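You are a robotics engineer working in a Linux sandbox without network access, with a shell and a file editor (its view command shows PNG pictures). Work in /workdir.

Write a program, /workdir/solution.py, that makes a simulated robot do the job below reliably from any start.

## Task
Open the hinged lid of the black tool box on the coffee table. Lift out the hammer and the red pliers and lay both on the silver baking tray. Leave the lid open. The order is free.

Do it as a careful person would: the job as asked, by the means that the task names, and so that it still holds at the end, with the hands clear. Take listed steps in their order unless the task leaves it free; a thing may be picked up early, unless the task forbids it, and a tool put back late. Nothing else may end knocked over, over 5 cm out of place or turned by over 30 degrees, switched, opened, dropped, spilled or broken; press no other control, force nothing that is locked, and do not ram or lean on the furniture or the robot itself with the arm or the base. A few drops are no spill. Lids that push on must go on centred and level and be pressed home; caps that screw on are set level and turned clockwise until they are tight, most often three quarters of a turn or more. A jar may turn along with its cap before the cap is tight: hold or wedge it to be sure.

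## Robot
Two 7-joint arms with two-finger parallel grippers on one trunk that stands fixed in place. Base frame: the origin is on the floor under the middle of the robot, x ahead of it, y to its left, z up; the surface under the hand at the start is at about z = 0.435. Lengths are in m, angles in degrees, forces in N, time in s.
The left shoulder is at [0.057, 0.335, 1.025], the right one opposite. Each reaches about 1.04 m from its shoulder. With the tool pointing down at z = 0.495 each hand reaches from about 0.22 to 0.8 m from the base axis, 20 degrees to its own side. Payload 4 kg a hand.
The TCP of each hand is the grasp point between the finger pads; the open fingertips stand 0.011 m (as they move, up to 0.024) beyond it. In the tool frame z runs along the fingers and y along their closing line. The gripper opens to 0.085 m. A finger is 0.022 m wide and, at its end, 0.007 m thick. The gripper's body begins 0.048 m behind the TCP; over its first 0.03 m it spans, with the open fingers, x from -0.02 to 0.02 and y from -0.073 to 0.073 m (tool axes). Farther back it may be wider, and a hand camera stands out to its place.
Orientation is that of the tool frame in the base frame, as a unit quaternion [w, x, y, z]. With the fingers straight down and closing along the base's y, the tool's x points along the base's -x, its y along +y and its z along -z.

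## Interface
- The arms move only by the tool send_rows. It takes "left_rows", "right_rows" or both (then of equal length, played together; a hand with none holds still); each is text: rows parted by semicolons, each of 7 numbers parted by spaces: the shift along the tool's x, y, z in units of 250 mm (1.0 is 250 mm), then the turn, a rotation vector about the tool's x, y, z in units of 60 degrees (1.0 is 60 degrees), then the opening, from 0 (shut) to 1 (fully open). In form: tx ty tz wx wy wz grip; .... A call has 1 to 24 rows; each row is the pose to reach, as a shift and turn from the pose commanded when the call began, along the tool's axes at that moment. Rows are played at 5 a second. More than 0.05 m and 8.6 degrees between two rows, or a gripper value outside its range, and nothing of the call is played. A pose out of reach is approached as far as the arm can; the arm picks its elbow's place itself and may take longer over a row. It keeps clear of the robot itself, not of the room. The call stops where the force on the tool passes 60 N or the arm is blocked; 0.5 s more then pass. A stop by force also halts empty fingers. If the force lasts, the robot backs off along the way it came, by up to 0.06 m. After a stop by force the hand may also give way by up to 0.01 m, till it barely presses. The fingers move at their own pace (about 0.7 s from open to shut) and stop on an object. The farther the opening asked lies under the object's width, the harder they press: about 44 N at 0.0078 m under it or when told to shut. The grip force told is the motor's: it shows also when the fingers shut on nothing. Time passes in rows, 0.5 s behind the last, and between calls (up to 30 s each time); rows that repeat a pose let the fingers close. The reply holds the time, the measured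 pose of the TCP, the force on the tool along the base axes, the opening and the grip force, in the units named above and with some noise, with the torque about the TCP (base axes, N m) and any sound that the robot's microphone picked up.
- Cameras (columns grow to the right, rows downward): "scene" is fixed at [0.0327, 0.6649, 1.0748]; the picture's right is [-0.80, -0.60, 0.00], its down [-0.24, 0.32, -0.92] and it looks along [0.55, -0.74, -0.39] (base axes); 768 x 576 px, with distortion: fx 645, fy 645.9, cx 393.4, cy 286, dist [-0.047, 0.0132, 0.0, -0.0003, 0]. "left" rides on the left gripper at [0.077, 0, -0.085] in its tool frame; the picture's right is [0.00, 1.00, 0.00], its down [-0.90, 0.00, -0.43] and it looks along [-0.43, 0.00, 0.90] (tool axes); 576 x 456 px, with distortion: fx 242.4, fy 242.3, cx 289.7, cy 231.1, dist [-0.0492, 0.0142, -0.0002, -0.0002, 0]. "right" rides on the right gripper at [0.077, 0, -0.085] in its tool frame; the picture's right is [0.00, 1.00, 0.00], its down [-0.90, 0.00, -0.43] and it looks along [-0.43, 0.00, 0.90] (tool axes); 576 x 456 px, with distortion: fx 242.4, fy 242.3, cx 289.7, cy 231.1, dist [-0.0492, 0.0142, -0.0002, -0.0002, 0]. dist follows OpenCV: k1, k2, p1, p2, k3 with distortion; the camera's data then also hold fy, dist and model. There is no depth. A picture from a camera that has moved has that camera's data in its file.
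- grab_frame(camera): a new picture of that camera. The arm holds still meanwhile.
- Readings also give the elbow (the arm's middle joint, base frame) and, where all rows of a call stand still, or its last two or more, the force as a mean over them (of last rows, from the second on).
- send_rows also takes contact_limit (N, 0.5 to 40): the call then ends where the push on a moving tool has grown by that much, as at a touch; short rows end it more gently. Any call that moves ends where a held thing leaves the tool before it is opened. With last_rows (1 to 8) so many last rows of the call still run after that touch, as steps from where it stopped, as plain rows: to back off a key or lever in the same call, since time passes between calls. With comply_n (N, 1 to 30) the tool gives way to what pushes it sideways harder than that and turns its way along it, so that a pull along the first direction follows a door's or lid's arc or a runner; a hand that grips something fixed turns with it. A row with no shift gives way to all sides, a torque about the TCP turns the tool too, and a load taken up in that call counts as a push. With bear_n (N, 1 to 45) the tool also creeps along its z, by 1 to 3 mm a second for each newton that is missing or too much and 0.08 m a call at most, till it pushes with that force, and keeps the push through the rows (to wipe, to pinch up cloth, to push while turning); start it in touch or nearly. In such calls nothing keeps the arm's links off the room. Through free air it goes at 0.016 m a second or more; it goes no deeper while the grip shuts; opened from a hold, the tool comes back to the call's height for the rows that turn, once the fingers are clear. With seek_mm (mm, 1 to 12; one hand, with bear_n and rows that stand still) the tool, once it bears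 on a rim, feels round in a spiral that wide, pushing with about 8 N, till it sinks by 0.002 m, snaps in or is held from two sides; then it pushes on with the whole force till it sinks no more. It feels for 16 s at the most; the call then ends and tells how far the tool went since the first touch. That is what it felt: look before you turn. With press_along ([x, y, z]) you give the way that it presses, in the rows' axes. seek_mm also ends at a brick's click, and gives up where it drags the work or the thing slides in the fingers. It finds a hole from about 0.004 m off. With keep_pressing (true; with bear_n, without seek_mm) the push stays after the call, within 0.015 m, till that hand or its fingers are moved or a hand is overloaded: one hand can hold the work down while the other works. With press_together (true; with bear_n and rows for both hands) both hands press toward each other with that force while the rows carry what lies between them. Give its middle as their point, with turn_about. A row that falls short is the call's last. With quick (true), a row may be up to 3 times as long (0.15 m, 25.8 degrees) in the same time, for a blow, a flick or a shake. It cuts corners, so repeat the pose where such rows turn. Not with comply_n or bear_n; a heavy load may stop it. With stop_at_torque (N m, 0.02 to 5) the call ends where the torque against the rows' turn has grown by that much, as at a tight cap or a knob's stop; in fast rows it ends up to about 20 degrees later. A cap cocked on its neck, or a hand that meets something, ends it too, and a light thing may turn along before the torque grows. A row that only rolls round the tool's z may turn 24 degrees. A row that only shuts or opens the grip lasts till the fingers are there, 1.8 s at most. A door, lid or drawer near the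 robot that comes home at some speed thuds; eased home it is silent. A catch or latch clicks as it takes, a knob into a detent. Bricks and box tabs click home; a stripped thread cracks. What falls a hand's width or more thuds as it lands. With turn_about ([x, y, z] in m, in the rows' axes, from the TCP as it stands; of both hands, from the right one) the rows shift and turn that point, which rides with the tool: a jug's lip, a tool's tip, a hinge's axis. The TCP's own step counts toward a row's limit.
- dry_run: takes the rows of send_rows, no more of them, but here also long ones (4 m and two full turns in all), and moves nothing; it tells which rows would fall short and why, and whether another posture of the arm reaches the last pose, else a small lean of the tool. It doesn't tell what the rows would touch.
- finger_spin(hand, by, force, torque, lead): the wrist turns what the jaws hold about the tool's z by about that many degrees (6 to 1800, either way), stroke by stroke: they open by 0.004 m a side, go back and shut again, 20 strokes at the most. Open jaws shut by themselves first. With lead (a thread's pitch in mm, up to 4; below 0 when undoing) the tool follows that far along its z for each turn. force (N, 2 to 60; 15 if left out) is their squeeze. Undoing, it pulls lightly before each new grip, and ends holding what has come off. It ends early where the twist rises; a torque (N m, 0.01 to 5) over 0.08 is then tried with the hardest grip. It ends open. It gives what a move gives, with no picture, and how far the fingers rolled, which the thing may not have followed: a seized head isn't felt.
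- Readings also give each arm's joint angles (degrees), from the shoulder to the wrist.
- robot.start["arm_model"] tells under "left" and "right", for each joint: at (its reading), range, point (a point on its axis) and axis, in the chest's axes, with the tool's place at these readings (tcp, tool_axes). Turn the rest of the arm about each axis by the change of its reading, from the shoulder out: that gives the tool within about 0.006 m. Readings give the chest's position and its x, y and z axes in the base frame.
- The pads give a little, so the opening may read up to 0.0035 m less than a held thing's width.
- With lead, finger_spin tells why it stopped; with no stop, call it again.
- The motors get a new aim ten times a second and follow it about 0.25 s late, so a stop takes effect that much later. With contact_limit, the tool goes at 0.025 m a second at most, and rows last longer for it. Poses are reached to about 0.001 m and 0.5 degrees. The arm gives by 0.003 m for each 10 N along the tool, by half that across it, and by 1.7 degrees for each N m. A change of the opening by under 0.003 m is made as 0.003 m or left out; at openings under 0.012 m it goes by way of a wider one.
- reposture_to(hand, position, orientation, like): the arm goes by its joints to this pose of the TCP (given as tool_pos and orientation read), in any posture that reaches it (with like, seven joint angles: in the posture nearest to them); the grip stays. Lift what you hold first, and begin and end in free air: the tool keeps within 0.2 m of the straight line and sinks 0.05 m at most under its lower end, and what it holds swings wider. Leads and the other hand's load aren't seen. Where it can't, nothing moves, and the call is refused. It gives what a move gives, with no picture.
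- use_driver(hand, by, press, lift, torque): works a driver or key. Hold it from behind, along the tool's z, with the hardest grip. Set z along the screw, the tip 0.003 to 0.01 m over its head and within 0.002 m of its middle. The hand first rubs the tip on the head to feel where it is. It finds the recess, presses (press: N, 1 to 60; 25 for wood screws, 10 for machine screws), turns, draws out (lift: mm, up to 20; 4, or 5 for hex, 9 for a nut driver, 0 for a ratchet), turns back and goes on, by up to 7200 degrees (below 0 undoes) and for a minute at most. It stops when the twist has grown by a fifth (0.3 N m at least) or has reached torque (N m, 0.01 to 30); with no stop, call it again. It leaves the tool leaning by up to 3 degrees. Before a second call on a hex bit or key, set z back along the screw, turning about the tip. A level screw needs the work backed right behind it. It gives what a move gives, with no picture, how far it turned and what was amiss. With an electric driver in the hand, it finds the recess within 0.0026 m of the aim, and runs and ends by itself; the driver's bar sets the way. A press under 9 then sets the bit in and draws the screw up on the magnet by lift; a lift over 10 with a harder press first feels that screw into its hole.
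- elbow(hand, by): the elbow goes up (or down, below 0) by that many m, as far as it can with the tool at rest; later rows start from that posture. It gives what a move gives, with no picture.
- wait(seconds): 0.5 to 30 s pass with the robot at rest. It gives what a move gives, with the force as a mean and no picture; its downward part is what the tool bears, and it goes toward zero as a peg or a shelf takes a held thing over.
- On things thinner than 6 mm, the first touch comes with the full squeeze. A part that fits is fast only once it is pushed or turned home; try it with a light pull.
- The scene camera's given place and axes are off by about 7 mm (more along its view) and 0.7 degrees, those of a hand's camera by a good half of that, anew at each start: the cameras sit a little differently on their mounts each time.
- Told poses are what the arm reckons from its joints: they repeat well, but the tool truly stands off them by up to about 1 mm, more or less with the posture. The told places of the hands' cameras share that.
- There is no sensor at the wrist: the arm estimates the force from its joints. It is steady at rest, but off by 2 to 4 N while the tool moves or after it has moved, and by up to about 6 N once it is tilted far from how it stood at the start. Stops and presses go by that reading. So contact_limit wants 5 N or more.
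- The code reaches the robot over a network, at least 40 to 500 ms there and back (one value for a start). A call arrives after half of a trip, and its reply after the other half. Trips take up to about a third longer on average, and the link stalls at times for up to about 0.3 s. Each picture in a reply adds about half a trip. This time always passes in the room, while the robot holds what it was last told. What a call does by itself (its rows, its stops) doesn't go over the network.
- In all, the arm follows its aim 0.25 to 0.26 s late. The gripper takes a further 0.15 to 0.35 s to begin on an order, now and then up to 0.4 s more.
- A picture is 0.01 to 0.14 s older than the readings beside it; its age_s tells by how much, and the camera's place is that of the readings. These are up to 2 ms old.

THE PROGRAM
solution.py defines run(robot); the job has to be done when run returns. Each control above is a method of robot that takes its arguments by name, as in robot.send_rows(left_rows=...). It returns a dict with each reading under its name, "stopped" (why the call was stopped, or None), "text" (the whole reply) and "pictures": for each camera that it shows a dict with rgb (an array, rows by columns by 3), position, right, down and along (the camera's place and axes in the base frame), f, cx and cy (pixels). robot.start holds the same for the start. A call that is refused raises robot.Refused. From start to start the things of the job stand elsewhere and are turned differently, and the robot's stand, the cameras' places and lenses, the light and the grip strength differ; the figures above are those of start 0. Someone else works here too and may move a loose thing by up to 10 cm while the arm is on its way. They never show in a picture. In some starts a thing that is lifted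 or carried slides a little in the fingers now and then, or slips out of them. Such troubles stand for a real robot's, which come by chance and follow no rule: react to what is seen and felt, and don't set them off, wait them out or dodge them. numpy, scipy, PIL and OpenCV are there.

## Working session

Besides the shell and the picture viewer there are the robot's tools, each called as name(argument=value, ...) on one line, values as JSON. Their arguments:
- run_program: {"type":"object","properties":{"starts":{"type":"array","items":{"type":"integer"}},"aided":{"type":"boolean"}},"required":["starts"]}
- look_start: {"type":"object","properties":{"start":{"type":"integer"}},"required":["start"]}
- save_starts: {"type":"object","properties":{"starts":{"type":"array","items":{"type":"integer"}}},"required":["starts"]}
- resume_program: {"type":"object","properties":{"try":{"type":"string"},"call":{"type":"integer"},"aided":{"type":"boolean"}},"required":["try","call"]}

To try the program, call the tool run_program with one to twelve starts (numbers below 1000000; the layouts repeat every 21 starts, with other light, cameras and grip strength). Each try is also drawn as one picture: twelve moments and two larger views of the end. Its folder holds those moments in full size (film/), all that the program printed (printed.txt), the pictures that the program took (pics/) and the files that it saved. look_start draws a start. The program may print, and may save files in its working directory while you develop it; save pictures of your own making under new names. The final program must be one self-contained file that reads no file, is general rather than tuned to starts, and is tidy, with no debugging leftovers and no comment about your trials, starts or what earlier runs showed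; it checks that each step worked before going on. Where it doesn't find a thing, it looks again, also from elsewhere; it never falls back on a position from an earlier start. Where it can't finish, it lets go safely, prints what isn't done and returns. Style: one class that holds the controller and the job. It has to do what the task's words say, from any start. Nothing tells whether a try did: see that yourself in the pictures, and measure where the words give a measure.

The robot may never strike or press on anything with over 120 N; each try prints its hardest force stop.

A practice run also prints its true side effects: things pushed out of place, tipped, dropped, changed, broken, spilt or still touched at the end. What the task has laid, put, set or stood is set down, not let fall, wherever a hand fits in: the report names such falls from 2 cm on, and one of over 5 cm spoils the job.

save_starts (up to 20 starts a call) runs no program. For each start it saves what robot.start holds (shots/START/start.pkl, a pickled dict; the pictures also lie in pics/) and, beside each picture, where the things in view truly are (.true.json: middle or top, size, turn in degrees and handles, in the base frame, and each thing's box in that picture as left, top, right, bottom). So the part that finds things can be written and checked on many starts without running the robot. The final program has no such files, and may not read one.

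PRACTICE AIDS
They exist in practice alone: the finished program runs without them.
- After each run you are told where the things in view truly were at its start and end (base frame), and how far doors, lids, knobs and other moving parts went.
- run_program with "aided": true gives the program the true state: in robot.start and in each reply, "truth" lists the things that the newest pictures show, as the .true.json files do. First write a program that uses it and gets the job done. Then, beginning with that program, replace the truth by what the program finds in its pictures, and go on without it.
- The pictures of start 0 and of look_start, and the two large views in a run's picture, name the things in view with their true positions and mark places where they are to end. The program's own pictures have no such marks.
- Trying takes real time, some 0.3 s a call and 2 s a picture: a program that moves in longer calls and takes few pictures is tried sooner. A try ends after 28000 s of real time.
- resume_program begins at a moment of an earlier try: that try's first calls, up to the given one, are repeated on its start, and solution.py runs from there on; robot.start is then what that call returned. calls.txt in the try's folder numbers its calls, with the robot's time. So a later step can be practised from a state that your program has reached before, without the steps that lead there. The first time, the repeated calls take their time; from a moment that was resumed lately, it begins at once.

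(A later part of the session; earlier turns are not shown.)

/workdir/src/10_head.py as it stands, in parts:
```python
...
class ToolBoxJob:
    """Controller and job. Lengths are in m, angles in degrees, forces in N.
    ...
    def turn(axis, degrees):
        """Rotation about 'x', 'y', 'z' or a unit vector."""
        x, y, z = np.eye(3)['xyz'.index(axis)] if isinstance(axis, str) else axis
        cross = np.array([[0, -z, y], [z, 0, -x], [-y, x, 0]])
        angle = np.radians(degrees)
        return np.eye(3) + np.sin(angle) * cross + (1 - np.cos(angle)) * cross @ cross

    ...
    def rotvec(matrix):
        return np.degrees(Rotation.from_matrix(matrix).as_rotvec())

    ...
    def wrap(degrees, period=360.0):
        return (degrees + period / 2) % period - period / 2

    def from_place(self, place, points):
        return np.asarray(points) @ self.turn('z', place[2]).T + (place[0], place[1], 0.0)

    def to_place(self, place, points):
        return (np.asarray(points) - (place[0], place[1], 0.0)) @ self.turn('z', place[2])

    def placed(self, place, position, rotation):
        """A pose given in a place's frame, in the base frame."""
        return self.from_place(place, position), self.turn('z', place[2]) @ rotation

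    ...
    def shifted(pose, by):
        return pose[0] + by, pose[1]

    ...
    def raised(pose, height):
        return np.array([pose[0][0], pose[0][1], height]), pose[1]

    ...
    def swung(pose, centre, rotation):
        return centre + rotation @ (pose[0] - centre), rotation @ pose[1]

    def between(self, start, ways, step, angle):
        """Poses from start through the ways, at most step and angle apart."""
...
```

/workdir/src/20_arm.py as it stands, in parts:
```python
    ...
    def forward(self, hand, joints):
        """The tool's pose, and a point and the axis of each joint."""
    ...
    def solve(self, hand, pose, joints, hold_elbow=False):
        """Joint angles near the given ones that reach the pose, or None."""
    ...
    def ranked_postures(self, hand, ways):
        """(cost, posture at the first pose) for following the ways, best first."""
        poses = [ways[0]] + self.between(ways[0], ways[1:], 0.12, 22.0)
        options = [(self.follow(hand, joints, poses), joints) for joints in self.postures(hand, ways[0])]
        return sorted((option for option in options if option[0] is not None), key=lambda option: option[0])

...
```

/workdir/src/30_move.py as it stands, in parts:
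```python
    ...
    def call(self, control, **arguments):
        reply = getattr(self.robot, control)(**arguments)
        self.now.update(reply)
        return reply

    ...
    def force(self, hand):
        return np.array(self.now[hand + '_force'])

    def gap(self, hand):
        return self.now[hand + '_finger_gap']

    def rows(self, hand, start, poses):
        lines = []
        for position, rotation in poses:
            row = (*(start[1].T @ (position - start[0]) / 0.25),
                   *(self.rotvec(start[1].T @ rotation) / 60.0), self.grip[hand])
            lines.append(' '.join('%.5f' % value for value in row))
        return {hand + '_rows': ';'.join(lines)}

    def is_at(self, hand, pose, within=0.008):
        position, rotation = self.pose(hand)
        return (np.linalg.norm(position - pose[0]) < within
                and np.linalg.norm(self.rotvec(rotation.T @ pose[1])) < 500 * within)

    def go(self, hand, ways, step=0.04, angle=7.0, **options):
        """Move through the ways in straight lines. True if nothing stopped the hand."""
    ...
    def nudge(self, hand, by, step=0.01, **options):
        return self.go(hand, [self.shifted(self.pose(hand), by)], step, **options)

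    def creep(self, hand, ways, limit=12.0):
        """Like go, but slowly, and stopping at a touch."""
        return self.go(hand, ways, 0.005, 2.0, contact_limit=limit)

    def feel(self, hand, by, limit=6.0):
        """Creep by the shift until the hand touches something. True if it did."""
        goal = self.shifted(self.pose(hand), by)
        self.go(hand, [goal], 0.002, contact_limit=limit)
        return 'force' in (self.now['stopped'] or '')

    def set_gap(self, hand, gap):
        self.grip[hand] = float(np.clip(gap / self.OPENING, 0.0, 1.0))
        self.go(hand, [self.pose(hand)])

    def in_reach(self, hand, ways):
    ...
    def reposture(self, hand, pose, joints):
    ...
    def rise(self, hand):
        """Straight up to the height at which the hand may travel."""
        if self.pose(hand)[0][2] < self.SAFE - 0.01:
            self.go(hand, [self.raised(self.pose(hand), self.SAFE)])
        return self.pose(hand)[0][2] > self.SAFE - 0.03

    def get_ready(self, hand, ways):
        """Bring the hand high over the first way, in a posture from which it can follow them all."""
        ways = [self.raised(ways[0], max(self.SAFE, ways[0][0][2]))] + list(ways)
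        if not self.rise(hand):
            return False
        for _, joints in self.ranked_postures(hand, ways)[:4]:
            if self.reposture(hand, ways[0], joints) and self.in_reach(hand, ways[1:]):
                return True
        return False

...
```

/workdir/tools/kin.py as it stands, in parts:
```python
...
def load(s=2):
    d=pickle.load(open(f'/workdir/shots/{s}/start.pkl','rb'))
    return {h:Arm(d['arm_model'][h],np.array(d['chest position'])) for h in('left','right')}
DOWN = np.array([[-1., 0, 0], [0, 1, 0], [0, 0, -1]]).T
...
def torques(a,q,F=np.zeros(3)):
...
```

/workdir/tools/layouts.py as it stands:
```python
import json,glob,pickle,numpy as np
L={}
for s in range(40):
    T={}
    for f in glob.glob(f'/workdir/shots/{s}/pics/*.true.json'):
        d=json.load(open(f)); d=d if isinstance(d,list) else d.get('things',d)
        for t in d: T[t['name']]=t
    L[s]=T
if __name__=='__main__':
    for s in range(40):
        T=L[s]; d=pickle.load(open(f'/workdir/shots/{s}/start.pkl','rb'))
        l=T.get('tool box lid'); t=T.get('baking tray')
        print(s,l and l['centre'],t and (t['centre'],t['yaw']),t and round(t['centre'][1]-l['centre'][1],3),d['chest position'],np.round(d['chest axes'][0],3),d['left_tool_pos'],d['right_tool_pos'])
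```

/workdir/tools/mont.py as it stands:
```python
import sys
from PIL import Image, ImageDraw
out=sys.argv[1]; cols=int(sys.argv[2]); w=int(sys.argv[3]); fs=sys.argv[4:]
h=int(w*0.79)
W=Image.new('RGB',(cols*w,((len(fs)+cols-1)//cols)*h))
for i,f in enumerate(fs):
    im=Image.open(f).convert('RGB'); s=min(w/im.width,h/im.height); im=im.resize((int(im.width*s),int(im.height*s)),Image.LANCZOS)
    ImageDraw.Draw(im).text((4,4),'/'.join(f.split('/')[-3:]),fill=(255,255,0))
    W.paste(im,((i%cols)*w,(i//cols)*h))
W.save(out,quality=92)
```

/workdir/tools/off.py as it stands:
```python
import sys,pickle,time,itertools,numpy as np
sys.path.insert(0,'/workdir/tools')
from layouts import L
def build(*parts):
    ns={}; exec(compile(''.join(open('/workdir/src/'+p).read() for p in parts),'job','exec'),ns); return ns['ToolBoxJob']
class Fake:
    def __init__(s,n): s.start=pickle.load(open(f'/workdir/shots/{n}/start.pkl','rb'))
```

```bash
cd /workdir && python - <<'EOF'
p='/workdir/src/30_move.py'
s=open(p).read()
i=s.index('    def get_ready(')
s=s[:i]+'''    def choose(self, options):
        """Bring a hand high over the start of the best option that its arm can follow, and return that option.

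        An option is (cost, hand, ways, anything else).
        """
        ranked = []
        for option in sorted(options, key=lambda option: option[0]):
            cost, hand, ways = option[:3]
            if len(ranked) >= 4 and cost > ranked[0][0]:
                break
            ways = [self.raised(ways[0], max(self.SAFE, ways[0][0][2])), *ways]
            ranked += [(cost + effort, joints, ways, option) for effort, joints in self.ranked_postures(hand, ways)[:2]]
            ranked.sort(key=lambda entry: entry[0])
        for _, joints, ways, option in ranked[:8]:
            hand = option[1]
            if self.rise(hand) and self.reposture(hand, ways[0], joints) and self.in_reach(hand, ways[1:]):
                return option
        return None

    def park(self, hand):
        pose = np.array(self.PARK[hand]), self.DOWN
        return self.is_at(hand, pose) or bool(self.choose([(0.0, hand, [pose])]))
'''
open(p,'w').write(s)
EOF
cat > src/50_lid.py <<'EOF'

    # ------------------------------------------------------------- the lid

    def box_axes(self):
        """The box's hinge line and front, and the sign of its end that is nearer to the robot."""
        along, front, _ = self.turn('z', self.box[2]).T
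        return along, front, -np.sign(along[:2] @ self.box[:2])

    def touch_wall(self, hand, side, along, finger, rotation):
        """Set a point of the open hand against the box's front (side 1) or back (-1), just under the rim."""
        inward = -side * self.box_axes()[1]
        point = np.array([along, side * (self.BOX_HALF[1] + 0.026), self.RIM - 0.006])
        pose = self.placed(self.box, point - rotation @ finger, rotation)
        over = self.shifted(pose, -0.02 * inward + (0.0, 0.0, 0.1))
        self.set_gap(hand, self.OPENING)
        if not (self.choose([(0.0, hand, [over, pose, self.shifted(pose, 0.04 * inward)])])
                and self.go(hand, [over]) and self.creep(hand, [pose])):
            return False
        return self.feel(hand, 0.04 * inward) and (self.pose(hand)[0] - pose[0]) @ inward > 0.008

    def free_catch(self, behind, ahead, push):
        """Lift the lid's tab past its catch, which may hold more than the box weighs.

        One hand backs the box. The other pins its front low down with one finger and rolls, so
        that its second finger comes up under the tab.
        """
        _, front, near = self.box_axes()
        pinning = np.array([0.011, -near * 0.046, 0.011])
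        lifting = np.array([0.011, near * 0.0495, 0.011])
        backing = self.turn('x', 35.0) @ self.DOWN @ self.turn('z', 90.0)
        prying = (self.turn('y', near * 30.0) @ self.turn('z', -near * 3.0) @ self.turn('x', -60.0)
                  @ self.DOWN @ self.turn('z', -90.0))
        touching = (self.touch_wall(behind, -1, near * 0.055, pinning * (1, 0, 1), backing)
                    and self.touch_wall(ahead, 1, -near * 0.012, lifting, prying))
        if touching:
            for twists in (np.zeros(8), np.r_[np.zeros(4), np.linspace(1.0, 22.0, 20)]):
                start = self.pose(ahead)
                pivot = start[0] + start[1] @ pinning
                poses = [self.swung(start, pivot, self.turn(front, near * twist)) for twist in twists]
                self.call('send_rows', **self.rows(ahead, start, poses), bear_n=push,
                          press_along=(start[1].T @ -front).tolist(), keep_pressing=True)
                self.note('pry', ahead, (self.to_place(self.box, [self.pose(ahead)[0] + self.pose(ahead)[1] @ f for f in (pinning, lifting)]) * 1000).round(1).tolist())
        for hand, away in ((ahead, front), (behind, -front)):
            if self.pose(hand)[0][2] < self.SAFE - 0.05:
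                self.nudge(hand, 0.025 * away, 0.003)
                self.nudge(hand, 0.025 * away)
        for hand in (ahead, behind):
            self.rise(hand)
        return touching

    def lid_arc(self, grasp, angles):
        hinge = self.from_place(self.box, self.HINGE)
        return [self.swung(grasp, hinge, self.turn(self.box_axes()[0], angle)) for angle in angles]

    def swing_lid(self, hand):
        """Take the lid by its bar and swing it open. False if it is missed or still caught."""
        along, _, near = self.box_axes()
        options = []
        for lean, shift in itertools.product((0.0, 12.0, 25.0, 38.0), (0.03, -0.03)):
            rotation = self.turn('y', near * lean) @ self.DOWN @ self.turn('z', 90.0 + 90.0 * near)
            grasp = (near * shift, 0.0, self.BAR_TOP + 0.009), rotation
            options.append((lean / 200.0, hand, self.lid_arc(self.placed(self.box, *grasp), range(2, 103, 10)), grasp))
        self.set_gap(hand, 0.055)
        option = self.choose(options)
        if option is None:
            return False
        grasp = self.lid_arc(self.placed(self.box, *option[3]), [2.0])[0]
        if not (self.go(hand, [self.shifted(grasp, (0.0, 0.0, 0.08))]) and self.creep(hand, [grasp])):
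            return False
        self.set_gap(hand, 0.0)
        idle = self.force(hand)
        angle = lambda: 2.0 + self.rotvec(self.pose(hand)[1] @ grasp[1].T) @ along

        def swing(goal, step):
            by = goal - angle()
            return self.go(hand, self.lid_arc(self.pose(hand), np.linspace(0.0, by, int(abs(by) / step) + 2)[1:]))

        self.note('bar', hand)
        free = 0.012 < self.gap(hand) < 0.032 and swing(9.0, 1.0)
        self.note('bar up', hand, idle, angle())
        free = free and idle[2] - self.force(hand)[2] < 12.0
        opened = free and all(swing(goal, 3.0) and self.gap(hand) > 0.012 for goal in (35.0, 60.0, 85.0, 102.0))
        self.note('swung', hand, angle())
        if not opened and self.gap(hand) > 0.012:
            swing(2.0, 2.0)
        self.set_gap(hand, 0.045)
        self.nudge(hand, -0.07 * self.pose(hand)[1][:, 2])
        self.lid_angle = self.LID_OPEN if opened else 0.0
        return opened
EOF
cat > src/90_dev.py <<'EOF'

    def note(self, tag, hand, *more):
        n = self.now
        print(tag, n['clock'], hand, n[hand + '_tool_pos'], 'F', n[hand + '_force'], 'T', n[hand + '_ft_torque'], 'gap', self.gap(hand),
              *more, (n.get('stopped') or '')[:70])

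    def truth(self, cam):
        self.call('grab_frame', camera=cam)
        return {t['name']: t for t in self.now['truth']}
EOF
cat > tools/d3.py <<'EOF'


def run(robot):
    b = ToolBoxJob(robot)
    lid=[t for t in robot.start['truth'] if 'lid' in t['name']][0]
    b.box=np.array([*lid['centre'][:2],0.0])
    print('pry', b.free_catch('right','left',25.0))
    b.park('left')
    T=b.truth('right'); print(T['tool box lid']['now'])
    b.box=np.array([*T['tool box']['centre'][:2],b.wrap(T['tool box']['yaw'],180)]) if 'tool box' in T else np.array([*T['tool box lid']['centre'][:2],0])
    print('swing', b.swing_lid('right'))
    b.park('right')
    print(bool(b.choose([(0,'left',[b.placed(b.box,(0.0,0.03,0.8),b.DOWN)])])))
    b.truth('left')
EOF
cat src/10_head.py src/20_arm.py src/30_move.py src/50_lid.py src/90_dev.py tools/d3.py > solution.py
```

```text
(no output)
```

run_program(starts=[42,62,73,13], aided=true)

```text
start 42: the program ran to its end; ended at 120 s after 40 calls; force stops 0; side effects: none; picture: runs/017_start42/film.png
truly, at the start (base frame, m): tool box lid middle [0.406, 0.061, 0.602], turned to -0.0 degrees (shut 0.0, open 105.0); baking tray middle [0.59, -0.287, 0.444], turned -3.0 degrees
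truly, at the end (base frame, m): tool box lid middle [0.398, 0.072, 0.602], turned to -0.0 degrees (shut 0.0, open 105.0); baking tray middle [0.59, -0.287, 0.444], turned -3.0 degrees; tool box middle [0.398, 0.071, 0.496], turned -175.0 degrees
truly, parts that move: tool box lid turns from 0 (shut) to 105 (open) degrees: -0 at the start, -0 to 0.1 on the way, -0 at the end
pry 42.5 left [0.3787, 0.1674, 0.5222] F [-4.0, 23.5, -0.6] T [0.09, -0.1, -0.38] gap 0.087 [[-68.7, 89.8, 503.0], [14.3, 92.9, 550.1]] 
pry 47.8 left [0.3743, 0.1635, 0.5296] F [4.3, 24.6, -15.5] T [-0.24, 0.77, 0.51] gap 0.0866 [[-63.5, 85.1, 497.3], [-1.9, 89.7, 570.1]] 
pry True
-0.0
bar 90.8 right [0.4276, 0.0739, 0.646] F [-1.6, 2.3, 2.4] T [-0.34, -0.46, 0.04] gap 0.0218 
bar up 92.9 right [0.4273, 0.0599, 0.6499] F [-2.4, 0.4, -19.3] T [-0.37, -0.1, -0.21] gap 0.0222 [-1.6  2.3  2.4] 8.253506361584375 
swung 92.9 right [0.4273, 0.0599, 0.6499] F [-2.4, 0.4, -19.3] T [-0.37, -0.1, -0.21] gap 0.0222 8.253506361584375 
swing False
True

start 62: the program ran to its end; ended at 142 s after 42 calls; force stops 0; side effects: none; picture: runs/017_start62/film.png
truly, at the start (base frame, m): tool box lid middle [0.424, 0.061, 0.602], turned to -0.0 degrees (shut 0.0, open 105.0); baking tray middle [0.402, -0.23, 0.444], turned 7.0 degrees
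truly, at the end (base frame, m): tool box lid middle [0.423, -0.12, 0.652], turned to 105.0 degrees (shut 0.0, open 105.0); hammer middle [0.42, 0.03, 0.455], turned -179.0 degrees; baking tray middle [0.402, -0.23, 0.444], turned 7.0 degrees; pliers middle [0.417, 0.123, 0.447], turned -179.0 degrees; tool box middle [0.42, 0.055, 0.496], turned -179.0 degrees
truly, parts that move: tool box lid turns from 0 (shut) to 105 (open) degrees: -0 at the start, -0 to 105 on the way, 105 at the end
pry 44.6 left [0.3961, 0.1691, 0.5223] F [-4.9, 22.5, -0.8] T [0.0, -0.22, -0.01] gap 0.0864 [[-69.1, 91.4, 502.6], [13.3, 94.7, 550.8]] 
pry 50.2 left [0.3916, 0.1654, 0.5298] F [3.7, 24.6, -15.7] T [-0.2, 0.18, 0.31] gap 0.0867 [[-63.7, 87.2, 496.9], [-3.5, 91.4, 570.9]] 
pry True
2.4
bar 104.6 right [0.3917, 0.0529, 0.6464] F [-0.9, -3.1, -0.4] T [0.27, -0.27, -0.07] gap 0.0221 
bar up 106.7 right [0.3917, 0.043, 0.6565] F [-0.2, 2.0, -4.7] T [-0.35, -0.47, 0.14] gap 0.0221 [-0.9 -3.1 -0.4] 8.716615585740334 
swung 116.5 right [0.394, -0.1534, 0.6481] F [-0.7, 9.1, -3.8] T [-0.31, 0.08, -0.06] gap 0.0221 101.76892390636493 
swing True
True

start 73: the program ran to its end; ended at 140 s after 42 calls; force stops 0; side effects: none; picture: runs/017_start73/film.png
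truly, at the start (base frame, m): tool box lid middle [0.433, 0.061, 0.602], turned to -0.0 degrees (shut 0.0, open 105.0); baking tray middle [0.421, -0.227, 0.444], turned -1.0 degrees
truly, at the end (base frame, m): tool box lid middle [0.433, -0.119, 0.652], turned to 105.0 degrees (shut 0.0, open 105.0); hammer middle [0.431, 0.031, 0.455], turned -179.0 degrees; baking tray middle [0.421, -0.227, 0.444], turned -1.0 degrees; pliers middle [0.429, 0.124, 0.447], turned -179.0 degrees; tool box middle [0.43, 0.056, 0.496], turned -179.0 degrees
truly, parts that move: tool box lid turns from 0 (shut) to 105 (open) degrees: -0 at the start, -0 to 105 on the way, 105 at the end
pry 44.0 left [0.4061, 0.1672, 0.5224] F [-3.6, 22.3, 0.3] T [0.47, -0.02, -0.16] gap 0.0864 [[-68.2, 89.6, 503.0], [14.5, 92.7, 550.7]] 
pry 49.6 left [0.4013, 0.163, 0.532] F [4.0, 24.0, -10.2] T [0.57, -0.31, -0.09] gap 0.0868 [[-62.3, 85.4, 498.2], [-3.8, 88.4, 573.6]] 
pry True
2.4
bar 96.0 right [0.4005, 0.0545, 0.6458] F [-0.2, -2.4, 2.1] T [-0.08, 0.1, 0.18] gap 0.022 
bar up 98.1 right [0.4005, 0.0447, 0.6562] F [-0.5, 4.4, -4.1] T [-0.4, 0.45, 0.08] gap 0.022 [-0.2 -2.4  2.1] 8.678612909067837 
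swung 107.5 right [0.4039, -0.1517, 0.6476] F [0.5, 3.3, -5.0] T [-0.15, 0.02, 0.61] gap 0.022 102.15184200000121 
swing True
True

start 13: the program ran to its end; ended at 121 s after 42 calls; force stops 0; side effects: none; picture: runs/017_start13/film.png
truly, at the start (base frame, m): tool box lid middle [0.718, 0.161, 0.602], turned to -0.0 degrees (shut 0.0, open 105.0); baking tray middle [0.617, -0.183, 0.444], turned 177.0 degrees
truly, at the end (base frame, m): tool box lid middle [0.72, -0.025, 0.652], turned to 105.0 degrees (shut 0.0, open 105.0); hammer middle [0.719, 0.124, 0.455], turned -179.0 degrees; baking tray middle [0.617, -0.183, 0.444], turned 177.0 degrees; pliers middle [0.717, 0.217, 0.447], turned -179.0 degrees; tool box middle [0.718, 0.149, 0.496], turned -179.0 degrees
truly, parts that move: tool box lid turns from 0 (shut) to 105 (open) degrees: -0 at the start, -0 to 105 on the way, 105 at the end
pry 40.4 left [0.6883, 0.2685, 0.5226] F [-0.3, 21.6, -0.9] T [0.05, -0.01, -1.0] gap 0.0865 [[-71.0, 90.8, 503.2], [11.7, 94.2, 550.9]] 
pry 45.8 left [0.6843, 0.2638, 0.5313] F [6.8, 22.9, -8.9] T [0.16, -0.41, -0.95] gap 0.0868 [[-64.5, 86.4, 497.5], [-5.4, 88.9, 572.5]] 
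pry True
2.2
bar 87.8 right [0.6896, 0.146, 0.6463] F [-0.6, -0.6, 0.6] T [0.11, -0.02, 0.14] gap 0.0221 
bar up 90.0 right [0.6897, 0.1354, 0.6573] F [3.6, -0.1, -1.0] T [0.22, 0.45, -0.07] gap 0.0221 [-0.6 -0.6  0.6] 8.805896504055088 
swung 99.0 right [0.6915, -0.0598, 0.6465] F [0.0, 3.6, -6.4] T [-0.16, -0.11, 0.22] gap 0.0221 101.90863866447997 
swing True
True
```

```bash
cd /workdir && sed -i "s/near \* 0.055, pinning/near * 0.1, pinning/; s/near \* 30.0) @ self.turn('z', -near \* 3.0)/near * 26.0) @ self.turn('z', -near * 3.5)/; s/np.linspace(1.0, 22.0, 20)/np.linspace(1.0, 21.0, 20)/" src/50_lid.py && sed -i "s/'left',25.0/'left',36.0/" tools/d3.py && cat src/10_head.py src/20_arm.py src/30_move.py src/50_lid.py src/90_dev.py tools/d3.py > solution.py
```

```text
(no output)
```

run_program(starts=[42,62,15,4], aided=true)

```text
start 42: the program ran to its end; ended at 61 s after 20 calls; force stops 0; side effects: none; picture: runs/018_start42/film.png
truly, at the start (base frame, m): tool box lid middle [0.406, 0.061, 0.602], turned to -0.0 degrees (shut 0.0, open 105.0); baking tray middle [0.59, -0.287, 0.444], turned -3.0 degrees
truly, at the end (base frame, m): tool box lid middle [0.406, 0.059, 0.602], turned to -0.0 degrees (shut 0.0, open 105.0); baking tray middle [0.59, -0.287, 0.444], turned -3.0 degrees; tool box middle [0.406, 0.058, 0.496], turned 180.0 degrees
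truly, parts that move: tool box lid turns from 0 (shut) to 105 (open) degrees: -0 at the start, -0 to 0.1 on the way, -0 at the end
pry False
-0.0
bar 35.5 right [0.3758, 0.0587, 0.6459] F [-0.7, 2.7, 1.9] T [-0.06, 0.16, 0.31] gap 0.0218 
bar up 37.7 right [0.3742, 0.0453, 0.6488] F [-1.5, 1.0, -20.2] T [-0.63, -0.1, -0.01] gap 0.0222 [-0.7  2.7  1.9] 8.138591322576124 
swung 37.7 right [0.3742, 0.0453, 0.6488] F [-1.5, 1.0, -20.2] T [-0.63, -0.1, -0.01] gap 0.0222 8.138591322576124 
swing False
True

start 62: the program ran to its end; ended at 141 s after 42 calls; force stops 0; side effects: none; picture: runs/018_start62/film.png
truly, at the start (base frame, m): tool box lid middle [0.424, 0.061, 0.602], turned to -0.0 degrees (shut 0.0, open 105.0); baking tray middle [0.402, -0.23, 0.444], turned 7.0 degrees
truly, at the end (base frame, m): tool box lid middle [0.419, -0.121, 0.652], turned to 105.0 degrees (shut 0.0, open 105.0); hammer middle [0.421, 0.029, 0.455], turned 179.0 degrees; baking tray middle [0.402, -0.23, 0.444], turned 7.0 degrees; pliers middle [0.422, 0.121, 0.447], turned 179.0 degrees; tool box middle [0.422, 0.054, 0.496], turned 179.0 degrees
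truly, parts that move: tool box lid turns from 0 (shut) to 105 (open) degrees: -0 at the start, -0 to 105 on the way, 105 at the end
pry 44.6 left [0.3961, 0.1628, 0.5229] F [-3.6, 31.1, -3.8] T [0.01, -0.22, -0.34] gap 0.086 [[-70.4, 85.3, 506.1], [15.3, 88.2, 548.2]] 
pry 50.2 left [0.3928, 0.1569, 0.532] F [3.6, 33.8, -13.0] T [0.36, -0.46, -0.28] gap 0.0857 [[-64.5, 79.5, 500.7], [0.3, 82.0, 570.8]] 
pry True
2.4
bar 102.0 right [0.3939, 0.0525, 0.6462] F [0.4, -1.1, 0.6] T [-0.27, 0.33, 0.28] gap 0.0221 
bar up 104.4 right [0.3935, 0.0427, 0.6569] F [0.0, 2.5, -2.7] T [-0.47, 0.22, 0.18] gap 0.0218 [ 0.4 -1.1  0.6] 8.83187264684671 
swung 114.1 right [0.3889, -0.1536, 0.6479] F [-2.6, 10.2, -4.4] T [-0.34, 0.17, -0.4] gap 0.0218 101.76829963989826 
swing True
True

start 15: the program ran to its end; ended at 118 s after 42 calls; force stops 0; side effects: none; picture: runs/018_start15/film.png
truly, at the start (base frame, m): tool box lid middle [0.706, 0.161, 0.602], turned to -0.0 degrees (shut 0.0, open 105.0); baking tray middle [0.662, -0.143, 0.444], turned -173.0 degrees
truly, at the end (base frame, m): tool box lid middle [0.706, -0.053, 0.652], turned to 105.0 degrees (shut 0.0, open 105.0); hammer middle [0.715, 0.097, 0.455], turned 176.0 degrees; baking tray middle [0.662, -0.143, 0.444], turned -173.0 degrees; pliers middle [0.72, 0.189, 0.447], turned 176.0 degrees; tool box middle [0.717, 0.122, 0.496], turned 176.0 degrees
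truly, parts that move: tool box lid turns from 0 (shut) to 105 (open) degrees: -0 at the start, -0 to 105 on the way, 105 at the end
pry 37.5 left [0.6771, 0.2616, 0.5243] F [0.7, 26.7, -4.8] T [0.71, 0.04, -1.24] gap 0.0863 [[-71.1, 83.7, 507.2], [14.3, 87.3, 549.7]] 
pry 43.3 left [0.6821, 0.2511, 0.5243] F [0.3, 1.7, -0.1] T [0.35, 0.29, -0.42] gap 0.0857 [[-57.0, 72.0, 493.7], [10.1, 77.6, 561.5]] stopped in row 24 (left hand): the arm was blocked (hand on something 
pry True
-0.0
bar 84.4 right [0.6885, 0.132, 0.6459] F [0.7, 0.3, 2.1] T [0.02, 0.4, 0.28] gap 0.0221 
bar up 86.4 right [0.6851, 0.1166, 0.6521] F [-2.9, -0.7, -5.8] T [-0.18, 0.26, 0.22] gap 0.0225 [0.7 0.3 2.1] 8.414634844448411 
swung 95.2 right [0.6746, -0.0794, 0.6539] F [-4.9, -5.6, 6.4] T [0.51, 0.34, 0.19] gap 0.0225 102.42708305797606 
swing True
True

start 4: the program ran to its end; ended at 113 s after 39 calls; force stops 0; side effects: tool box was pushed out of place; picture: runs/018_start4/film.png
truly, at the start (base frame, m): tool box lid middle [0.694, 0.061, 0.602], turned to -0.0 degrees (shut 0.0, open 105.0); baking tray middle [0.611, -0.248, 0.444], turned -167.0 degrees
truly, at the end (base frame, m): tool box lid middle [0.686, 0.0, 0.602], turned to -0.0 degrees (shut 0.0, open 105.0); baking tray middle [0.608, -0.26, 0.444], turned -170.0 degrees; tool box middle [0.686, -0.001, 0.496], turned -178.0 degrees
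truly, parts that move: tool box lid turns from 0 (shut) to 105 (open) degrees: -0 at the start, -0 to 0.1 on the way, -0 at the end
pry 39.2 left [0.6659, 0.1589, 0.5233] F [-0.8, 26.5, -5.6] T [0.36, -0.07, -0.87] gap 0.0861 [[-70.4, 81.2, 506.3], [15.1, 84.4, 548.7]] 
pry 45.2 left [0.67, 0.1502, 0.5234] F [-0.3, 4.2, -2.6] T [-0.24, -0.22, -0.25] gap 0.0856 [[-57.6, 71.3, 493.3], [10.1, 76.6, 560.5]] stopped in row 24 (left hand): the arm was blocked (hand on something 
pry True
-0.0
bar 86.0 right [0.6742, 0.0306, 0.6469] F [0.2, 4.5, 0.8] T [-0.01, -0.31, -0.13] gap 0.0219 
bar up 88.3 right [0.6699, 0.0171, 0.6485] F [1.4, 4.2, -10.8] T [-0.13, 0.23, -0.01] gap 0.0224 [0.2 4.5 0.8] 7.942047318375281 
swung 90.7 right [0.6707, -0.0215, 0.6852] F [0.1, 0.3, -0.2] T [0.03, -0.22, -0.21] gap 0.0 29.727165722567303 stopped in row 8 (right hand): the held thing left the tool; the comma
swing False
True
```

```bash
cd /workdir && sed -n 40,80p tools/kin.py; cat runs/018_start4/calls.txt | cut -c1-220 | sed -n 1,24p; python - <<'EOF'
import pickle
d=pickle.load(open('/workdir/shots/4/start.pkl','rb'))
print(d['arm_model']['left'])
EOF
```

```text
    return Rot.from_rotvec(v).as_matrix()
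def torques(a,q,F=np.zeros(3)):
    p,R,P,A=a.fk(q)
    S,E,W=P[1],P[3],P[5]
    up=(E-S)/0.4208; fo=(W-E)/0.3145; z=R[:,2]
    ms=[(1,1.164,S+0.1*up),(2,1.164,S+0.328*up),(3,0.93,E+0.0755*fo),(4,0.678,E+0.272*fo),(5,0.678,W+0.0455*z),(6,0.5,W+0.136*z),(6,1.1,W+0.225*z)]
    out=[]
    for j in range(7):
        t=np.cross(p-P[j],F)
        for k,m,c in ms:
            if k>=j: t=t+np.cross(c-P[j],[0,0,-9.81*m])
        out.append(t@A[j])
    return np.array(out)
1 1.4 s send_rows
2 4.9 s reposture_to
3 5.0 s dry_run
4 7.0 s send_rows
5 11.9 s send_rows
6 15.5 s send_rows
7 16.4 s send_rows
8 26.1 s reposture_to
9 26.3 s dry_run
10 28.4 s send_rows
11 33.3 s send_rows
12 36.9 s send_rows
13 39.2 s send_rows
14 45.2 s send_rows
15 47.7 s send_rows
16 49.0 s send_rows
17 51.5 s send_rows
18 52.8 s send_rows
19 55.3 s send_rows
20 57.8 s send_rows
21 72.1 s reposture_to
22 72.3 s dry_run
23 72.5 s grab_frame
24 73.9 s send_rows
{'at': [31.53, 39.97, 54.0, 90.66, -34.23, 67.3, -150.19], 'range': [[-175.0, 175.0], [-126.0, 126.0], [-175.0, 175.0], [2.0, 145.0], [-175.0, 175.0], [-117.0, 117.0], [-175.0, 175.0]], 'point': [[0.06, 0.33, -0.1284], [0.0628, 0.3346, 0.0], [0.1813, 0.2693, 0.1612], [0.2979, 0.1934, 0.3192], [0.4662, 0.2835, 0.2353], [0.5511, 0.3319, 0.1944], [0.5511, 0.3318, 0.0269]], 'axis': [[0.0, 0.0, -1.0], [0.523, 0.8523, 0.0], [0.5475, -0.336, 0.7664], [-0.221, 0.8253, 0.5197], [0.8007, 0.4578, -0.3864], [-0.496, 0.8683, 0.001], [-0.0009, 0.0006, -1.0]], 'slides': [False, False, False, False, False, False, False], 'tcp': [0.5509, 0.3319, -0.1151], 'tool_axes': [[-1.0, 0.0013, 0.0009], [0.0013, 1.0, 0.0006], [-0.0009, 0.0006, -1.0]]}
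```

View /workdir/runs/018_start4/film.png

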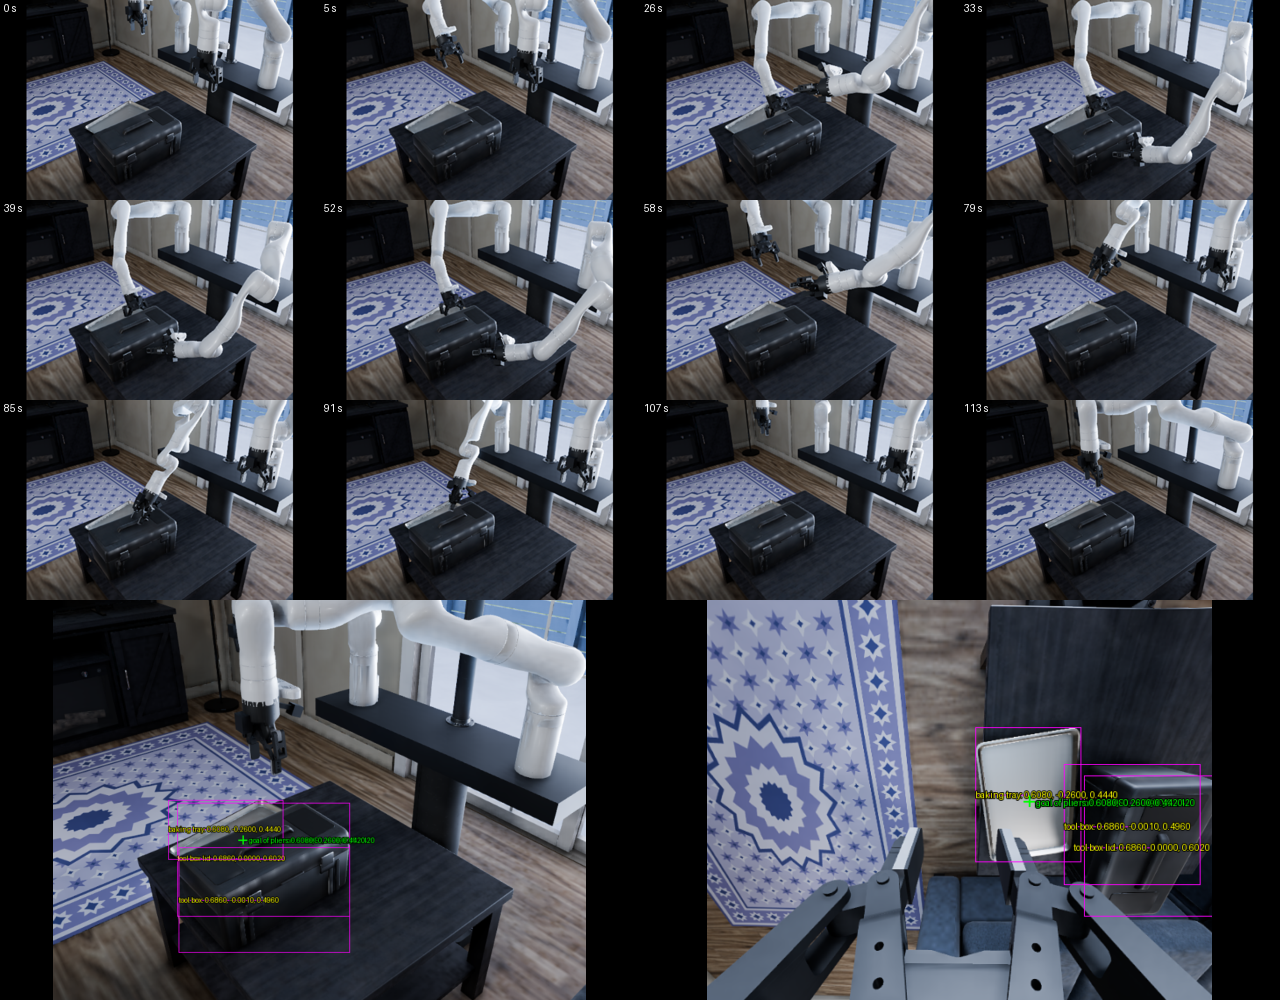

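```bash
cd /workdir && cat > tools/p3.py <<'EOF'
from kin import *
np.set_printoptions(precision=1,suppress=True)
A=load(4)
for tag,h,q,F in [
 ('016/42 sat','left',[-67.2,114.9,-37.2,115.6,133.7,4.1,29.3],[0.9,22.1,-9.3]),
 ('016/42 s4','left',[-57.2,107.4,-33.2,112.7,128.0,-6.9,21.2],[-1.9,23.1,-6.7]),
 ('016/42 s1','left',[-44.9,100.2,-25.5,108.1,126.7,-21.0,6.6],[-6.6,25.2,1.2]),
 ('016/15','left',[-28.5,99.4,-23.0,49.2,144.4,-61.7,-34.8],[0.7,24.4,-8.3]),
 ('016/15 36N','left',[-28.5,99.4,-23.0,49.2,144.4,-61.7,-34.8],[0.7,36,-12]),
 ('015/4','left',[-23.8,100.6,-28.4,52.8,-33.1,55.7,136.4],[-0.7,21,-8.8]),
 ('015/4 36','left',[-23.8,100.6,-28.4,52.8,-33.1,55.7,136.4],[-0.7,36,-12]),
 ('015/4 free','left',[-23.8,100.6,-28.4,52.8,-33.1,55.7,136.4],[0,0,0]),
 ('015/4 back','right',[-6.1,87.0,-30.6,71.8,-10.6,24.1,103.6],[1.4,-16.8,1.8]),
 ('015/4 back 36','right',[-6.1,87.0,-30.6,71.8,-10.6,24.1,103.6],[0,-34,0]),
 ('016/13 bar','right',[34.9,83.5,-26.4,39.9,-123.8,-47.5,-69.6],[0,0,-8]),
 ('016/62 bar','right',[35.5,64.0,-28.4,117.8,-56.5,-43.1,-168.9],[0,0,-25]),
]:
    print(tag,torques(A[h],np.array(q),np.array(F,float)))
EOF
cd tools; python p3.py
```

```text
016/42 sat [ -6.5  -0.2  10.1 -20.5   0.2   8.4  -0. ]
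016/42 s4 [ -6.4   3.5  13.5 -16.9  -0.2   8.2  -0. ]
016/42 s1 [ -6.1   7.9  15.4 -10.    0.4   6.8  -0. ]
016/15 [-14.4  22.9  16.3  -3.7   4.7   7.3  -0. ]
016/15 36N [-21.2  22.   21.2  -6.9   6.2   9.6  -0. ]
015/4 [-12.   24.4  16.9  -2.8   4.8  -6.3   0. ]
015/4 36 [-20.6  23.   23.   -6.8   6.4  -8.7   0. ]
015/4 free [ 0.  24.   6.7  2.4  1.7 -2.1  0. ]
015/4 back [-9.6 21.6 14.8  0.3  2.3 -1.8  0. ]
015/4 back 36 [-18.6  22.4  24.   -0.4   4.2  -2.5   0. ]
016/13 bar [ 0.  36.2  2.7 10.9 -1.7 -1.   0. ]
016/62 bar [ 0.  31.5  6.1  4.3 -1.9  4.1 -0. ]
```

```bash
cd /workdir && cat > tools/p4.py <<'EOF'
from off import *
from kin import torques,load
from multiprocessing import Pool
J=build('10_head.py','20_arm.py','30_move.py')
LIM=np.array([36.5]*4+[8.3]*3)
def cap(a,q,N):
    t0=torques(a,q,np.array([0,N,0.])); t1=torques(a,q,np.array([0,N,-1.]))-t0
    with np.errstate(divide='ignore'): c=(LIM*np.sign(t1)-t0)/t1
    c=np.where(np.abs(t1)>1e-3,c,99)
    return c.min(),int(c.argmin())+1
def one(s):
    b=J(Fake(s)); c=L[s]['tool box lid']['centre']; b.box=np.array([c[0],c[1]-0.01,0]); a=load(s)['left']
    out=[]
    for slope in (5,12,20,25,30):
      for roll in (15,26,38):
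        R=b.turn('y',-roll-8)@b.turn('z',3)@b.turn('x',slope-90)@b.DOWN@b.turn('z',-90)
        p=b.placed(b.box,np.array([0.005,0.104,0.56])-R@[0.011,-0.0495,0.011],R)
        best=None
        for q3 in range(-90,61,15):
            for q5 in (-30,150):
                q=b.solve('left',p,np.array([0,90,q3,60,q5,50*np.sign(-q5),130 if q5<0 else -50.]),True)
                if q is None: continue
                _,pts,_=b.forward('left',q)
                if pts[3][2]<0.55: continue
                r=cap(a,q,28)
                if best is None or r[0]>best[0]: best=(round(float(r[0]),1),r[1],q3,int(q[3]),int(q[5]))
        out.append((slope,roll,best))
    return s,out
if __name__=='__main__':
    with Pool(2) as P:
        for s,out in P.imap(one,(0,9,1,2,7,12,4,13)):
            print(s,L[s]['tool box lid']['centre'][:2])
            for i in range(0,15,3): print('   ',out[i:i+3])
EOF
cd tools && time python p4.py
```

```text
0 [0.406, 0.061]
    [(5, 15, (15.9, 6, 15, 79, -99)), (5, 26, (16.1, 6, 15, 76, -100)), (5, 38, (16.3, 6, 15, 72, -101))]
    [(12, 15, (14.5, 6, 15, 88, -94)), (12, 26, (15.2, 6, 15, 85, -96)), (12, 38, (15.9, 6, 15, 82, -98))]
    [(20, 15, (13.9, 6, 15, 98, -89)), (20, 26, (15.5, 6, 0, 95, -70)), (20, 38, (17.0, 6, 0, 91, -74))]
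    [(25, 15, (14.8, 6, 0, 103, -64)), (25, 26, (17.4, 6, 0, 101, -68)), (25, 38, (19.5, 6, 0, 97, -72))]
    [(30, 15, (17.6, 6, -15, 108, -39)), (30, 26, (21.6, 6, -15, 106, -42)), (30, 38, (23.4, 6, -15, 102, -46))]
9 [0.467, 0.111]
    [(5, 15, (15.1, 6, -30, 65, -67)), (5, 26, (15.4, 6, -30, 62, -69)), (5, 38, (15.9, 6, -30, 57, -72))]
    [(12, 15, (15.9, 6, -45, 75, 51)), (12, 26, (12.8, 6, 15, 74, -95)), (12, 38, (13.6, 6, 15, 70, -97))]
    [(20, 15, (14.5, 6, -45, 86, 37)), (20, 26, (11.7, 6, 15, 85, -89)), (20, 38, (13.0, 6, 15, 81, -93))]
    [(25, 15, (15.3, 6, -45, 92, 29)), (25, 26, (12.0, 6, -45, 90, 29)), (25, 38, (13.5, 6, 0, 88, -72))]
    [(30, 15, (21.0, 6, -45, 97, 20)), (30, 26, (13.8, 6, -45, 96, 20)), (30, 38, (15.2, 6, 0, 94, -70))]
1 [0.572, 0.111]
    [(5, 15, (18.7, 6, -45, 43, -76)), (5, 26, (17.1, 6, -30, 38, -82)), (5, 38, (17.1, 6, -15, 32, -90))]
    [(12, 15, (15.3, 6, -45, 56, 62)), (12, 26, (14.9, 6, -45, 53, -63)), (12, 38, (15.0, 6, -45, 49, -67))]
    [(20, 15, (23.2, 6, -60, 68, 47)), (20, 26, (10.9, 6, -45, 67, -47)), (20, 38, (10.7, 6, -45, 63, -50))]
    [(25, 15, (30.5, 6, -60, 75, 39)), (25, 26, (8.6, 6, -45, 74, -38)), (25, 38, (9.4, 6, 0, 72, -75))]
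    [(30, 15, (36.4, 5, -60, 81, 32)), (30, 26, (33.7, 6, -60, 81, 29)), (30, 38, (9.4, 6, 0, 79, -71))]
2 [0.57, 0.065]
    [(5, 15, (18.0, 6, -45, 48, -70)), (5, 26, (16.4, 6, -30, 44, -77)), (5, 38, (17.2, 6, -30, 38, -80))]
    [(12, 15, (14.5, 6, -45, 60, 56)), (12, 26, (14.2, 6, -45, 58, -58)), (12, 38, (14.3, 6, -45, 53, -61))]
    [(20, 15, (11.0, 6, -45, 72, 41)), (20, 26, (10.1, 6, -45, 71, -42)), (20, 38, (10.4, 6, 0, 68, -78))]
    [(25, 15, (33.6, 6, -60, 79, 32)), (25, 26, (8.3, 6, 0, 79, -71)), (25, 38, (10.0, 6, 0, 76, -75))]
    [(30, 15, (47.8, 5, -60, 84, 25)), (30, 26, (8.0, 6, 0, 85, -67)), (30, 38, (10.5, 6, -15, 82, -56))]
7 [0.57, 0.166]
    [(5, 15, (17.5, 6, -30, 36, -87)), (5, 26, (18.1, 6, -30, 30, -90)), (5, 38, None)]
    [(12, 15, (16.0, 6, -45, 50, -69)), (12, 26, (15.6, 6, -45, 47, -71)), (12, 38, (15.7, 6, -45, 42, -74))]
    [(20, 15, (22.3, 6, -60, 64, 55)), (20, 26, (11.8, 6, -45, 62, -55)), (20, 38, (11.3, 6, -45, 58, -57))]
    [(25, 15, (26.3, 5, -60, 71, 47)), (25, 26, (20.2, 6, -60, 70, 46)), (25, 38, (8.9, 6, 15, 68, -89))]
    [(30, 15, (28.2, 5, -60, 77, 39)), (30, 26, (27.2, 6, -60, 77, 37)), (30, 38, (8.5, 6, 0, 75, -71))]
12 [0.613, 0.111]
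    [(5, 15, (18.4, 6, -30, 30, -86)), (5, 26, (18.0, 6, 0, 23, -96)), (5, 38, None)]
    [(12, 15, (16.0, 6, -45, 46, 67)), (12, 26, (15.6, 6, -45, 43, -69)), (12, 38, (14.3, 6, -30, 38, -77))]
    [(20, 15, (20.6, 6, -60, 60, 51)), (20, 26, (17.0, 6, -60, 58, 51)), (20, 38, (11.0, 6, -45, 55, -55))]
    [(25, 15, (24.2, 6, -60, 67, 42)), (25, 26, (17.4, 6, -60, 66, 41)), (25, 38, (8.4, 6, 0, 65, -75))]
    [(30, 15, (35.6, 5, -60, 74, 34)), (30, 26, (21.3, 6, -60, 74, 32)), (30, 38, (8.0, 6, 0, 73, -71))]
4 [0.694, 0.061]
    [(5, 15, None), (5, 26, None), (5, 38, None)]
    [(12, 15, (19.3, 6, -45, 20, -78)), (12, 26, (18.1, 6, 30, 15, -91)), (12, 38, None)]
    [(20, 15, (19.2, 6, -60, 42, 56)), (20, 26, (16.1, 6, -60, 40, 56)), (20, 38, (13.1, 6, 60, 39, -100))]
    [(25, 15, (22.7, 5, -75, 51, 48)), (25, 26, (14.7, 6, -60, 51, 45)), (25, 38, (11.4, 6, -60, 48, -46))]
    [(30, 15, (24.9, 6, -60, 59, 37)), (30, 26, (14.4, 6, -60, 59, 34)), (30, 38, (8.8, 6, -60, 57, -35))]
13 [0.718, 0.161]
    [(5, 15, None), (5, 26, None), (5, 38, None)]
    [(12, 15, None), (12, 26, None), (12, 38, None)]
    [(20, 15, (20.1, 5, -60, 16, 79)), (20, 26, (16.9, 6, -45, 12, -81)), (20, 38, None)]
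    [(25, 15, (20.1, 6, -60, 33, 65)), (25, 26, (21.1, 6, -75, 32, 64)), (25, 38, (13.3, 6, -60, 28, -65))]
    [(30, 15, (22.1, 5, -60, 43, 54)), (30, 26, (22.3, 5, -75, 44, 52)), (30, 38, (7.9, 6, -45, 42, -54))]
real	0m3.971s
user	0m7.527s
sys	0m0.095s
```

```bash
cd /workdir && cat > tools/p5.py <<'EOF'
from off import *
np.set_printoptions(precision=1,suppress=True)
J=build('10_head.py','20_arm.py','30_move.py')
b=J(Fake(4))
for h,q0,q1 in [('left',[-31.3,62.9,-30.4,75.4,-35.9,63.9,121.6],[-23.8,100.6,-28.4,52.8,-33.1,55.7,136.4]),
 ('left',[-48.2,46.9,-27.5,126.5,131.3,-48.9,-23.5],[-44.4,98.8,-24.3,104.4,128.3,-26.6,2.8]),
 ('right',[-11.7,26.1,-28.5,133.0,122.5,-26.2,-50.3],[-25.7,104.6,-50.6,120.1,143.2,33.7,-29.6]),
 ('right',[-11.5,50.2,-31.3,81.8,-14.9,48.0,90.8],[-6.1,87.0,-30.6,71.8,-10.6,24.1,103.6]),
 ('left',[-44.9,100.2,-25.5,108.1,126.7,-21.0,6.6],[-67.2,114.9,-37.2,115.6,133.7,4.1,29.3]),
 ('left',[-45.4,100.6,-25.7,108.1,126.4,-20.8,7.1],[-65.5,112.1,-36.1,116.0,133.7,-0.6,29.7]),
 ('left',[-27.1,100.2,-21.9,45.7,145.2,-64.9,-39.1],[-33.3,98.1,-27.9,59.0,142.6,-52.1,-17.8])]:
    q=np.array(q0); a=b.forward(h,q)[0]; z=b.forward(h,np.array(q1))[0]
    for p in b.between(a,[z],0.12,22): q=b.solve(h,p,q)
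    print(q,np.array(q1),(b.forward(h,q)[1][3]*100),(b.forward(h,np.array(q1))[1][3]*100))
EOF
cd tools; python p5.py; cd ..; python tools/mont.py out/a.jpg 6 320 $(for s in $(seq 0 29); do echo shots/$s/pics/000_scene.png; done)
```

```text
[-23.5 100.4 -27.6  52.8 -34.2  56.  136.9] [-23.8 100.6 -28.4  52.8 -33.1  55.7 136.4] [43.8 50.1 95.2] [43.7 50.3 95. ]
[-43.6  98.4 -23.5 104.4 126.4 -27.5   4.3] [-44.4  98.8 -24.3 104.4 128.3 -26.6   2.8] [35.8 62.2 96.6] [35.3 62.5 96.3]
[-25.1 103.8 -49.8 120.1 144.4  32.9 -31.5] [-25.7 104.6 -50.6 120.1 143.2  33.7 -29.6] [ 42.7 -51.1  92.9] [ 42.4 -51.4  92.3]
[ -5.9  86.8 -30.1  71.9 -11.9  24.1 104.6] [ -6.1  87.  -30.6  71.8 -10.6  24.1 103.6] [ 47.7 -37.9 105.1] [ 47.7 -38.1 105. ]
[-67.6 115.2 -37.5 115.6 128.9   4.6  34.3] [-67.2 114.9 -37.2 115.6 133.7   4.1  29.3] [20.  68.6 84.9] [20.3 68.6 85.1]
[-65.5 112.1 -36.1 116.  129.3  -0.7  34.1] [-65.5 112.1 -36.1 116.  133.7  -0.6  29.7] [21.7 68.9 87. ] [21.6 68.9 87. ]
[-33.5  98.2 -28.4  59.  143.3 -51.9 -18.1] [-33.3  98.1 -27.9  59.  142.6 -52.1 -17.8] [40.4 56.5 96.7] [40.5 56.4 96.8]
```

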